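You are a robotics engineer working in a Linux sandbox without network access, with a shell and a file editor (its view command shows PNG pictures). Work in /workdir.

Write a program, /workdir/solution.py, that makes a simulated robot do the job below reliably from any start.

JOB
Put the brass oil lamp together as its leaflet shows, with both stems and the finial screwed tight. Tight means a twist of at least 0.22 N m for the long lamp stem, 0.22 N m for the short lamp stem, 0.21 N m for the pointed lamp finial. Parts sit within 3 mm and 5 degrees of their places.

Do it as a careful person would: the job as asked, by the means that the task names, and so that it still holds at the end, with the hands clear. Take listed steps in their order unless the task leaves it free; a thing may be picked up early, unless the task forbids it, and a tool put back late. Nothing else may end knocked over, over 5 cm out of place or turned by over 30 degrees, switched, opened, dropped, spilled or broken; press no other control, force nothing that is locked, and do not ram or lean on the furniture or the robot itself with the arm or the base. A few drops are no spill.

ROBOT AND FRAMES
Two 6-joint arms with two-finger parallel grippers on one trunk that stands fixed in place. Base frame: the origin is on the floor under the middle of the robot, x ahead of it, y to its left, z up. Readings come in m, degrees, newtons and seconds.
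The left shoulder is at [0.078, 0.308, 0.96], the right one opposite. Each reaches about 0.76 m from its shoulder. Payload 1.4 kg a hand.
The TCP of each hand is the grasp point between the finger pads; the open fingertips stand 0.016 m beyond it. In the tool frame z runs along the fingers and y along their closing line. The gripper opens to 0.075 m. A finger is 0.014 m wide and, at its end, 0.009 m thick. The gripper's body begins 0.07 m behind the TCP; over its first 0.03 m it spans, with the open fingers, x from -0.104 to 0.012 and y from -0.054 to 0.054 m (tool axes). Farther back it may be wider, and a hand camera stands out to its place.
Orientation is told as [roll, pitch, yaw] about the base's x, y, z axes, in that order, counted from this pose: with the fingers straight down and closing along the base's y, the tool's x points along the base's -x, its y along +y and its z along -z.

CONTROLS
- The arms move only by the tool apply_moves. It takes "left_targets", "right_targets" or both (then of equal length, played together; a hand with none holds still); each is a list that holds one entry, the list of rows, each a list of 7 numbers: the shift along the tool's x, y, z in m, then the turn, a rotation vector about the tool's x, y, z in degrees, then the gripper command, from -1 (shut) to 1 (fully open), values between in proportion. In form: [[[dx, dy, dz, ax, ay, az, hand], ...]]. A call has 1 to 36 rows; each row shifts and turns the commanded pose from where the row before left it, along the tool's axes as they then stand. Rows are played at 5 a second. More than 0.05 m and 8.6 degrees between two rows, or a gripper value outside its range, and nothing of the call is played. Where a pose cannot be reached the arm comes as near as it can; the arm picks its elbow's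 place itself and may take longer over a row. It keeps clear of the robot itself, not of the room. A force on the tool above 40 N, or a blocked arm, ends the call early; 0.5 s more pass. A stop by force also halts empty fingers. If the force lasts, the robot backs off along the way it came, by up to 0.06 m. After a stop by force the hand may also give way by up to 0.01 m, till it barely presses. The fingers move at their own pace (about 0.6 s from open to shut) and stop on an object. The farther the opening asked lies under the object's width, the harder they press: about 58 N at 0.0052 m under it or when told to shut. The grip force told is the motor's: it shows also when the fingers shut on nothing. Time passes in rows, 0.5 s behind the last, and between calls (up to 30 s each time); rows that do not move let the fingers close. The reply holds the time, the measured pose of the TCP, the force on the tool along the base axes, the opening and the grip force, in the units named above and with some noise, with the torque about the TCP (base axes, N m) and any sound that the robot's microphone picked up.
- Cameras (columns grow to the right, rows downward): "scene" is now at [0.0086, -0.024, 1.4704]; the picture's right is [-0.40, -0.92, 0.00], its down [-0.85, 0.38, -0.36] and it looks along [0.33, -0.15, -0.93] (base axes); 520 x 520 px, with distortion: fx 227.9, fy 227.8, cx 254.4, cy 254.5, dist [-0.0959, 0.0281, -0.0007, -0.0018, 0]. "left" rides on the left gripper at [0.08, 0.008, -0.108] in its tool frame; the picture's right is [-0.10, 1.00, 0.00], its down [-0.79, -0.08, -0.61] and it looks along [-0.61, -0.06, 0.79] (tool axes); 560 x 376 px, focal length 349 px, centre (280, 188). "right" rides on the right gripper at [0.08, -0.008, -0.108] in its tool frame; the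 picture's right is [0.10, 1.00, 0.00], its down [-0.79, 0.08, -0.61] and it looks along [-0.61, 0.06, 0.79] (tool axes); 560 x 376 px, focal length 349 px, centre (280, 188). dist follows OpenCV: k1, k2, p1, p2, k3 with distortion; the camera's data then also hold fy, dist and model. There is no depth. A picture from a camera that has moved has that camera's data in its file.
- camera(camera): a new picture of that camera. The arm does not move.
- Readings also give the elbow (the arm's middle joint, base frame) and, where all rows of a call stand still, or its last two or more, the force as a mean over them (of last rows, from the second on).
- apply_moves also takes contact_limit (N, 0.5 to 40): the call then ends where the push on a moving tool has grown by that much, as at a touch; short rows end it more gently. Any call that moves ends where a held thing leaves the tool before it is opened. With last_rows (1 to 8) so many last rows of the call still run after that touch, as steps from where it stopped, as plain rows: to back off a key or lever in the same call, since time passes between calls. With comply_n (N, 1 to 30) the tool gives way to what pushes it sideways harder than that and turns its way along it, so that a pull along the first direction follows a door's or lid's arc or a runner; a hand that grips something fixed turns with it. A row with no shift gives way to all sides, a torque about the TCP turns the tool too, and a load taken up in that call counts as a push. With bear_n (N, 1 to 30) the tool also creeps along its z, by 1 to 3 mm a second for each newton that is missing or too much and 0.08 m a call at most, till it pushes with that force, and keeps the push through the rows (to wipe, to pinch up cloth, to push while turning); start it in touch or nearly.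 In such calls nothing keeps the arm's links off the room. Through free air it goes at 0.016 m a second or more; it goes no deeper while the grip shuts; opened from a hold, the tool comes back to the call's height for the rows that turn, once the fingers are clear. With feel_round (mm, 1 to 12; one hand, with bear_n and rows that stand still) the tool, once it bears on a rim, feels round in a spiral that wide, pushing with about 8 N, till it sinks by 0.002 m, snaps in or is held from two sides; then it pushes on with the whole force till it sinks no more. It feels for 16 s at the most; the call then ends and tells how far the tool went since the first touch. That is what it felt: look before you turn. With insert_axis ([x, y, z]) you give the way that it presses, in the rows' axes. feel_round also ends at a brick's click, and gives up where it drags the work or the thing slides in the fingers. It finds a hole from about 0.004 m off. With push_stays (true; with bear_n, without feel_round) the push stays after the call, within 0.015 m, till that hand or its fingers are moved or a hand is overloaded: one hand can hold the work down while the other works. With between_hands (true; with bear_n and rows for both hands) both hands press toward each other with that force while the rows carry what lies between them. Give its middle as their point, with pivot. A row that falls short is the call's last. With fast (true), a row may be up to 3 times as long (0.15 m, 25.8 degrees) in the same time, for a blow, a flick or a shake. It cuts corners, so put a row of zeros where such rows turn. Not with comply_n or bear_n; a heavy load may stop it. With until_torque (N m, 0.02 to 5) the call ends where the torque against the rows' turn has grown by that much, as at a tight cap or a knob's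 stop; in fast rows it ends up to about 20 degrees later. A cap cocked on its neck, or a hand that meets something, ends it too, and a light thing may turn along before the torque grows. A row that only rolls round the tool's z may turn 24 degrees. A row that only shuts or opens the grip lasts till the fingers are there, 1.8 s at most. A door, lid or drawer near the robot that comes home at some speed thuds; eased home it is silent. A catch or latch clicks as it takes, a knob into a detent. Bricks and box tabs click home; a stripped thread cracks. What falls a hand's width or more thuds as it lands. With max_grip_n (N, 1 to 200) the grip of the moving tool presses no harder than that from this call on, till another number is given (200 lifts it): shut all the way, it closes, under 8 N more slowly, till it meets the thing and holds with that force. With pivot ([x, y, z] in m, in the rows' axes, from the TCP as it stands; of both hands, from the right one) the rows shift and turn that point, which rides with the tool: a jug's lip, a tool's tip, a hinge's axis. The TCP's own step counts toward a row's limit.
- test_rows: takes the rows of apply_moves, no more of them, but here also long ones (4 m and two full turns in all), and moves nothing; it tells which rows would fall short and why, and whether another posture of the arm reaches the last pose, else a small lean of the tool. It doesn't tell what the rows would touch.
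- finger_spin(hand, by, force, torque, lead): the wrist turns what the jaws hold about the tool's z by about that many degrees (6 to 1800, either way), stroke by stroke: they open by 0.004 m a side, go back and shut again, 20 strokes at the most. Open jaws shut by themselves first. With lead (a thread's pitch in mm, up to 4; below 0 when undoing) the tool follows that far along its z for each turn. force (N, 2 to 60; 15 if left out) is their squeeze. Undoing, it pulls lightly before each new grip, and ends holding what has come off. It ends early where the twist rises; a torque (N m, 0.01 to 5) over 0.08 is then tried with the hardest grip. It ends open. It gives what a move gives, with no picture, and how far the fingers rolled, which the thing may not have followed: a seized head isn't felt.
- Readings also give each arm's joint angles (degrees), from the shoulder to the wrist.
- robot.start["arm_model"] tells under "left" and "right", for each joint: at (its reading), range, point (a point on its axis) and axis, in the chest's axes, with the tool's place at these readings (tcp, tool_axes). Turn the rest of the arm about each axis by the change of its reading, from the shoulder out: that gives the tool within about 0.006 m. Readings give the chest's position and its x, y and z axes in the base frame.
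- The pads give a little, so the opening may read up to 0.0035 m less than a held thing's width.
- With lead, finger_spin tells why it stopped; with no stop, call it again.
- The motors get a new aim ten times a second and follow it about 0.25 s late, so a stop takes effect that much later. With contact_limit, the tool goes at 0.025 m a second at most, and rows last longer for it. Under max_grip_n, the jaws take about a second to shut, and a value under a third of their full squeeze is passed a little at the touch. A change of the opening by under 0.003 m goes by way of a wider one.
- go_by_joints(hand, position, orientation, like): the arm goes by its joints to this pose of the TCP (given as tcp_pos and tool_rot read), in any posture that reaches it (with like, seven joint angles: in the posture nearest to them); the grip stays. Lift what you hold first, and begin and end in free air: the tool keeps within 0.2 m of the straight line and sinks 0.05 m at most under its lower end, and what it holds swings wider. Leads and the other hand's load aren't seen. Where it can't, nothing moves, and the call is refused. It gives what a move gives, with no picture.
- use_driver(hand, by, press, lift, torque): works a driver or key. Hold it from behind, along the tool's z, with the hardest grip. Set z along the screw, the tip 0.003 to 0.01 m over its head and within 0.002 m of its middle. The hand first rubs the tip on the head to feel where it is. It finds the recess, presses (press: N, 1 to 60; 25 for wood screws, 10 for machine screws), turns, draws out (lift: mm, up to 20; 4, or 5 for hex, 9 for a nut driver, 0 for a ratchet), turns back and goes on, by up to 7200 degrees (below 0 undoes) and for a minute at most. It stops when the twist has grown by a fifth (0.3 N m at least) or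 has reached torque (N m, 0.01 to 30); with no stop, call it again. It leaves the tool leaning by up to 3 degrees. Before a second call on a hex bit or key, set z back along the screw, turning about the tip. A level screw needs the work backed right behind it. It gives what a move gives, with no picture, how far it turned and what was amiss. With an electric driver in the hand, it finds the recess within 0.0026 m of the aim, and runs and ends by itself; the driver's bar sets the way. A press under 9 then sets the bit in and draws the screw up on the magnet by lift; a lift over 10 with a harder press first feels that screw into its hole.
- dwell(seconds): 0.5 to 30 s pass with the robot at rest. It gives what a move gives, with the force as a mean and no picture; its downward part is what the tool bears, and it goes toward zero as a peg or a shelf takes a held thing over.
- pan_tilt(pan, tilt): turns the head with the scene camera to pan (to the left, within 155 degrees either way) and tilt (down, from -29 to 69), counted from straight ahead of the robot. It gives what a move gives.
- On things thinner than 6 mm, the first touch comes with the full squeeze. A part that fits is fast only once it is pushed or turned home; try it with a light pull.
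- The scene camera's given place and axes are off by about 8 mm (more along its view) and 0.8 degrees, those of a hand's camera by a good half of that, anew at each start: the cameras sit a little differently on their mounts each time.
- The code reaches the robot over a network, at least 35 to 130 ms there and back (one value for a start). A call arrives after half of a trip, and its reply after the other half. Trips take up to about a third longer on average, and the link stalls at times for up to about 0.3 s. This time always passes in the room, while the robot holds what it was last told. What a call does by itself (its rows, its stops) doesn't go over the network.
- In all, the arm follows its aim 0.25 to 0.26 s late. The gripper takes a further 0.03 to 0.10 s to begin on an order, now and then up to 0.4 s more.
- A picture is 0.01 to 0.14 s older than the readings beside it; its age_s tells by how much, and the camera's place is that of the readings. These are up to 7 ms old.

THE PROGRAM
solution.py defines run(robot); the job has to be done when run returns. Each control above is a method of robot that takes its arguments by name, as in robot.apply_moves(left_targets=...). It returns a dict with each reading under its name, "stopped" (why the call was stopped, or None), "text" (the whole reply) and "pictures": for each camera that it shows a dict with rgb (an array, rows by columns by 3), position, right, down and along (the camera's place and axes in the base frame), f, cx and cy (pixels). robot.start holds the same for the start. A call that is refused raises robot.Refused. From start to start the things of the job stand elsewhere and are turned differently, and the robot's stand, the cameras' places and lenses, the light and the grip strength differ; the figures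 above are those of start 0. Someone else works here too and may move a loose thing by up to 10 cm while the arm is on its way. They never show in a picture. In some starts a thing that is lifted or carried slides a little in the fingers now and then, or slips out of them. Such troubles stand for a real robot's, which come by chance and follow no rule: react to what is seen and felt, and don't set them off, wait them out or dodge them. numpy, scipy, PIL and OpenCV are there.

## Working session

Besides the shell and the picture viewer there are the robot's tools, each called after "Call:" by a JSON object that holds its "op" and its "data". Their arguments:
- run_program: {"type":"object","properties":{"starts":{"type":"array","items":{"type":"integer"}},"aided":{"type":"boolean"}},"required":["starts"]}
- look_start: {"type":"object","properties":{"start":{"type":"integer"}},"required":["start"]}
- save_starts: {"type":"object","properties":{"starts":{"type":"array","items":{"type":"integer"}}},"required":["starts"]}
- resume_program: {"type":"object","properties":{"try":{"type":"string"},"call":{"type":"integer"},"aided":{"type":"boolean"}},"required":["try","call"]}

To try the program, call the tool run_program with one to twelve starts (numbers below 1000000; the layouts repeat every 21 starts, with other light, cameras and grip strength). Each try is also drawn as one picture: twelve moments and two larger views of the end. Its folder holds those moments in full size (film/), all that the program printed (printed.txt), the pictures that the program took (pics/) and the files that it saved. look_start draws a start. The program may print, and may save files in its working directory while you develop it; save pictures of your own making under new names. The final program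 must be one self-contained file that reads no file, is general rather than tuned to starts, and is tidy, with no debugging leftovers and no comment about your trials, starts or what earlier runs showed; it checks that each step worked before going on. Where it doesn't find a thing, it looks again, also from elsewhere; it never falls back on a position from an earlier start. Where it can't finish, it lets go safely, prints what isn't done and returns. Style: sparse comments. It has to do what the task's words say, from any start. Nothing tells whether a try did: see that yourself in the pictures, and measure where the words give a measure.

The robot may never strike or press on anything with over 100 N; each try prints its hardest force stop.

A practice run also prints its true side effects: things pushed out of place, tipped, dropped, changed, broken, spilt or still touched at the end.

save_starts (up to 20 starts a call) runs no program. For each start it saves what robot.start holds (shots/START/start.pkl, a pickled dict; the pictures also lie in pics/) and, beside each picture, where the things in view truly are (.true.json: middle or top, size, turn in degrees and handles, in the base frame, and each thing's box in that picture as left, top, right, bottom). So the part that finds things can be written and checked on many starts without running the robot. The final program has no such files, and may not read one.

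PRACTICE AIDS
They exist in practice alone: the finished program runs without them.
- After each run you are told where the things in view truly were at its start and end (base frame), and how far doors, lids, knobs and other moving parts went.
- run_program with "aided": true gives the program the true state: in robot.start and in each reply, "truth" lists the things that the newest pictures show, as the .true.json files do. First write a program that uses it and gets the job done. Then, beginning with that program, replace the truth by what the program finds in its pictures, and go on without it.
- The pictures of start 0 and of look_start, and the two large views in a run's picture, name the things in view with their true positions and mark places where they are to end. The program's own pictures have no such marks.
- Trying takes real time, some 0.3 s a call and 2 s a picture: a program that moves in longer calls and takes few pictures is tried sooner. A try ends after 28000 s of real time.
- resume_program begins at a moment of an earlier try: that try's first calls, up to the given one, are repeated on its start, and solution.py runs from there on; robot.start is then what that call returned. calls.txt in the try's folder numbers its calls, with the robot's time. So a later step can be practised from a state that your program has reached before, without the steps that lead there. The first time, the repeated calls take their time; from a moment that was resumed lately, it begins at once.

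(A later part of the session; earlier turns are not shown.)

View /tmp/c135.png

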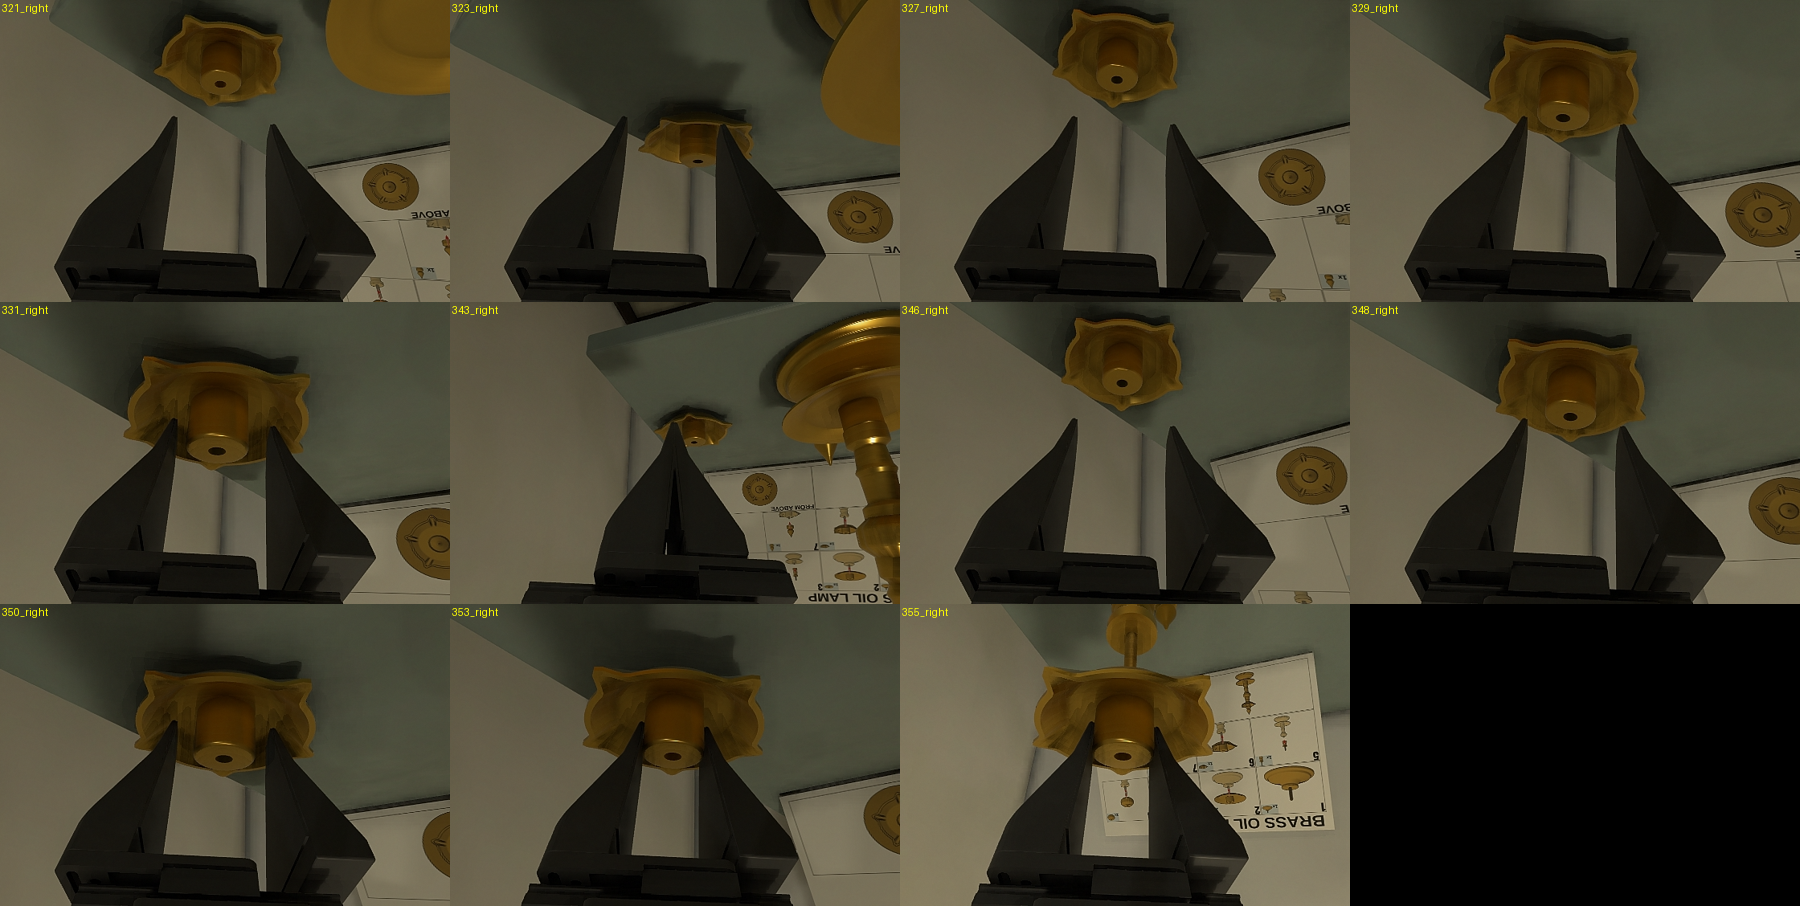

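View /tmp/c134.png

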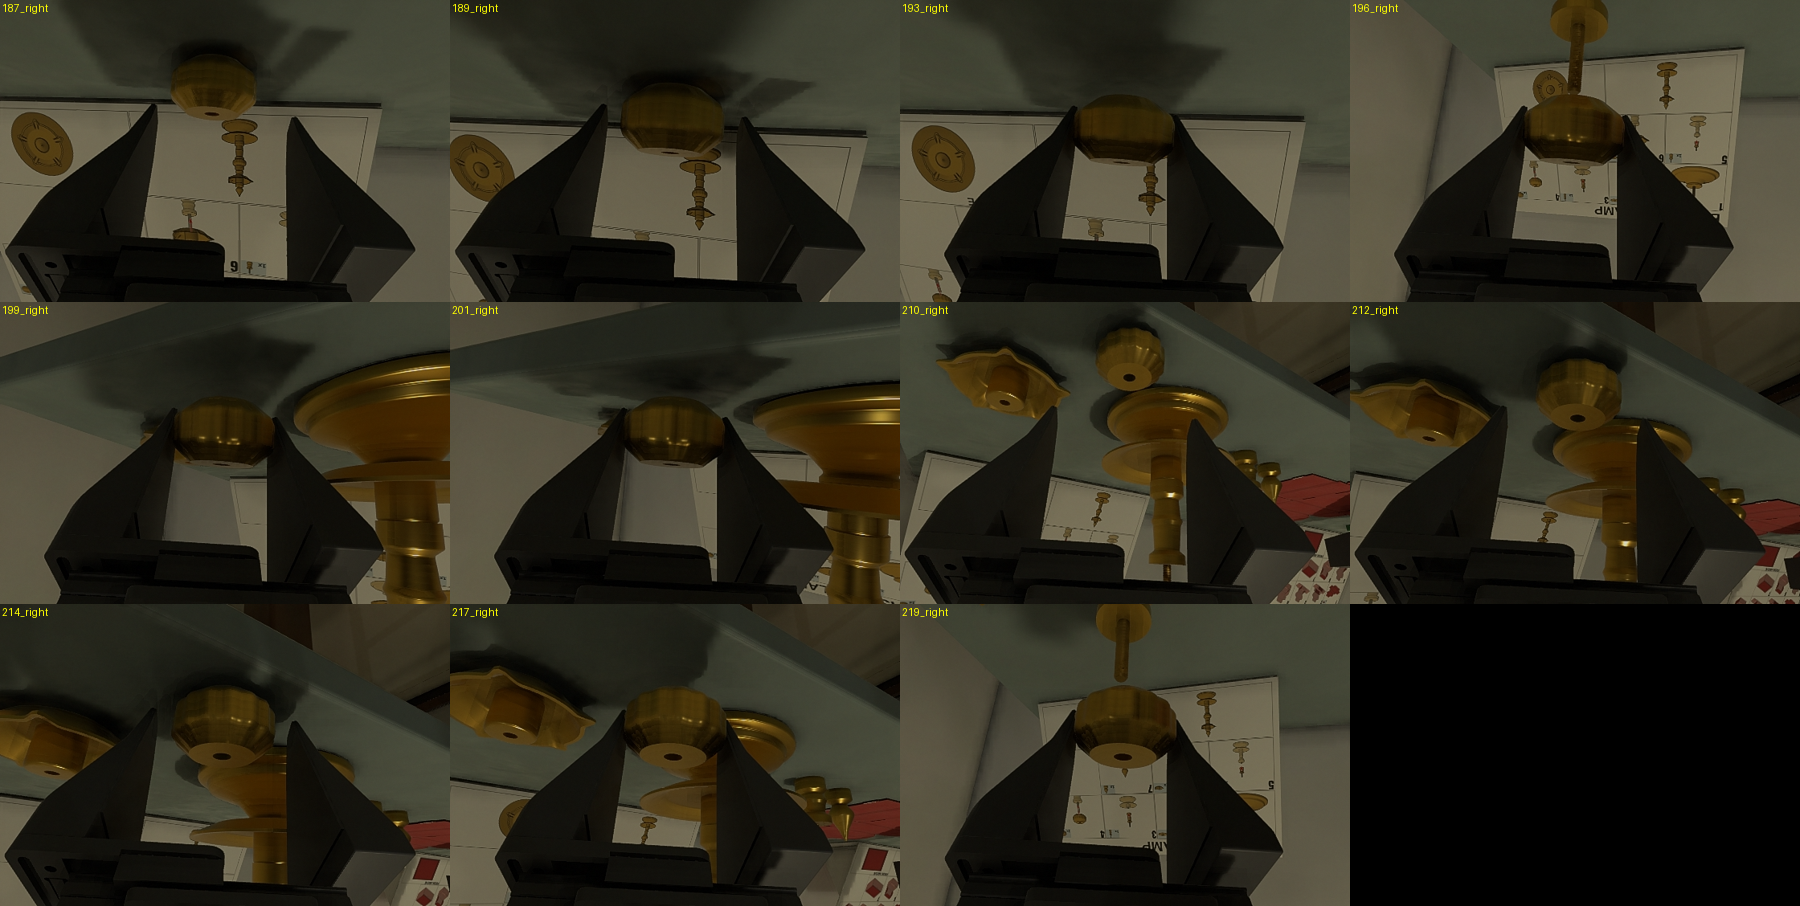

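View /tmp/r0.png

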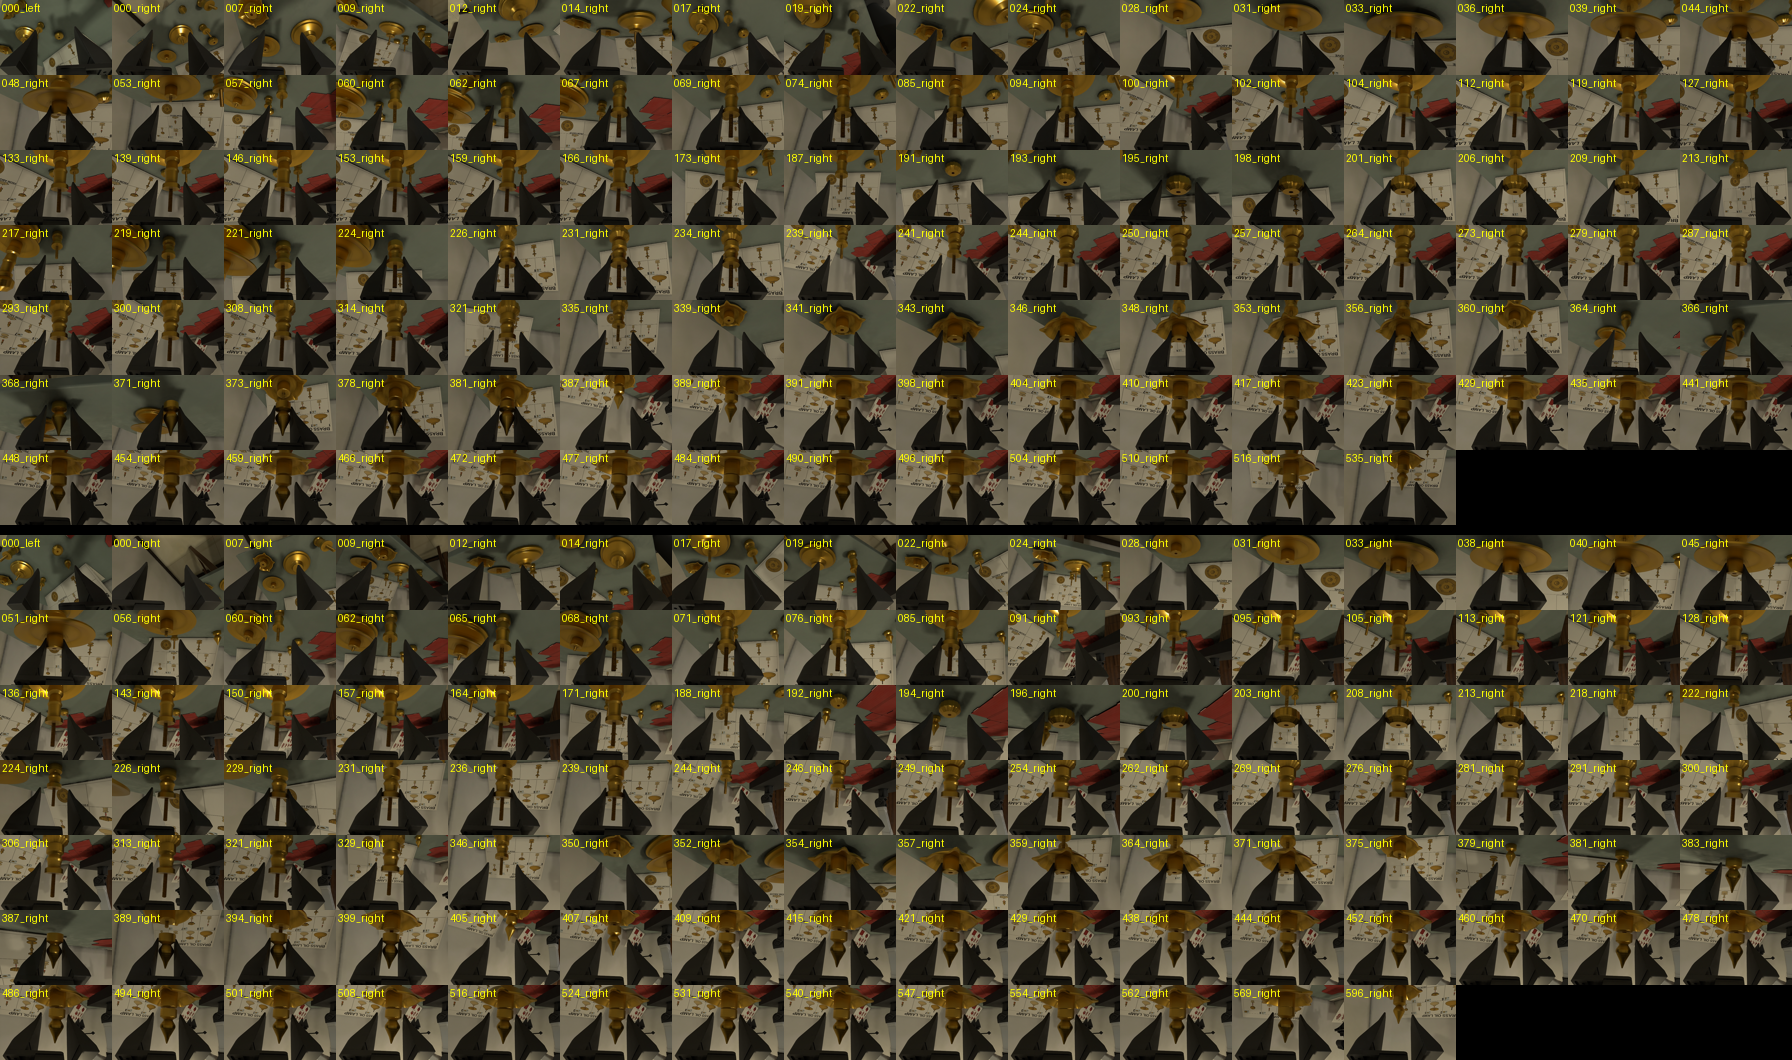

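View /tmp/r1.png

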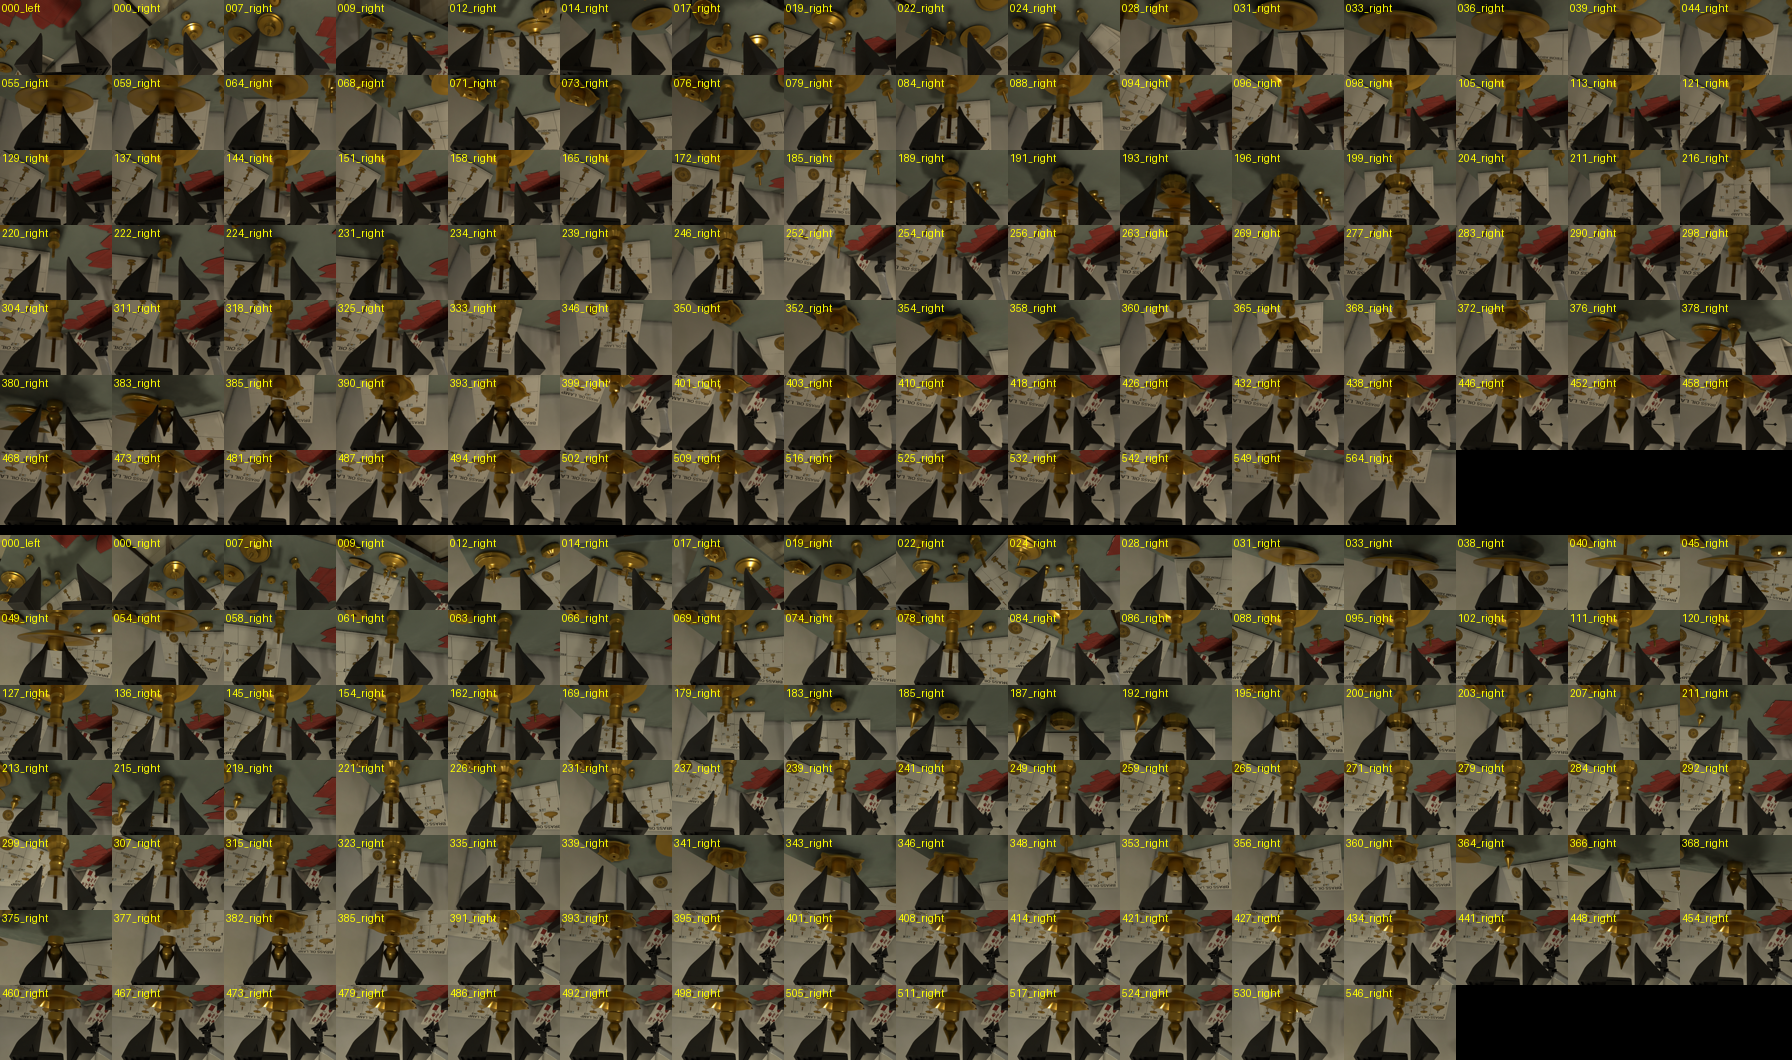

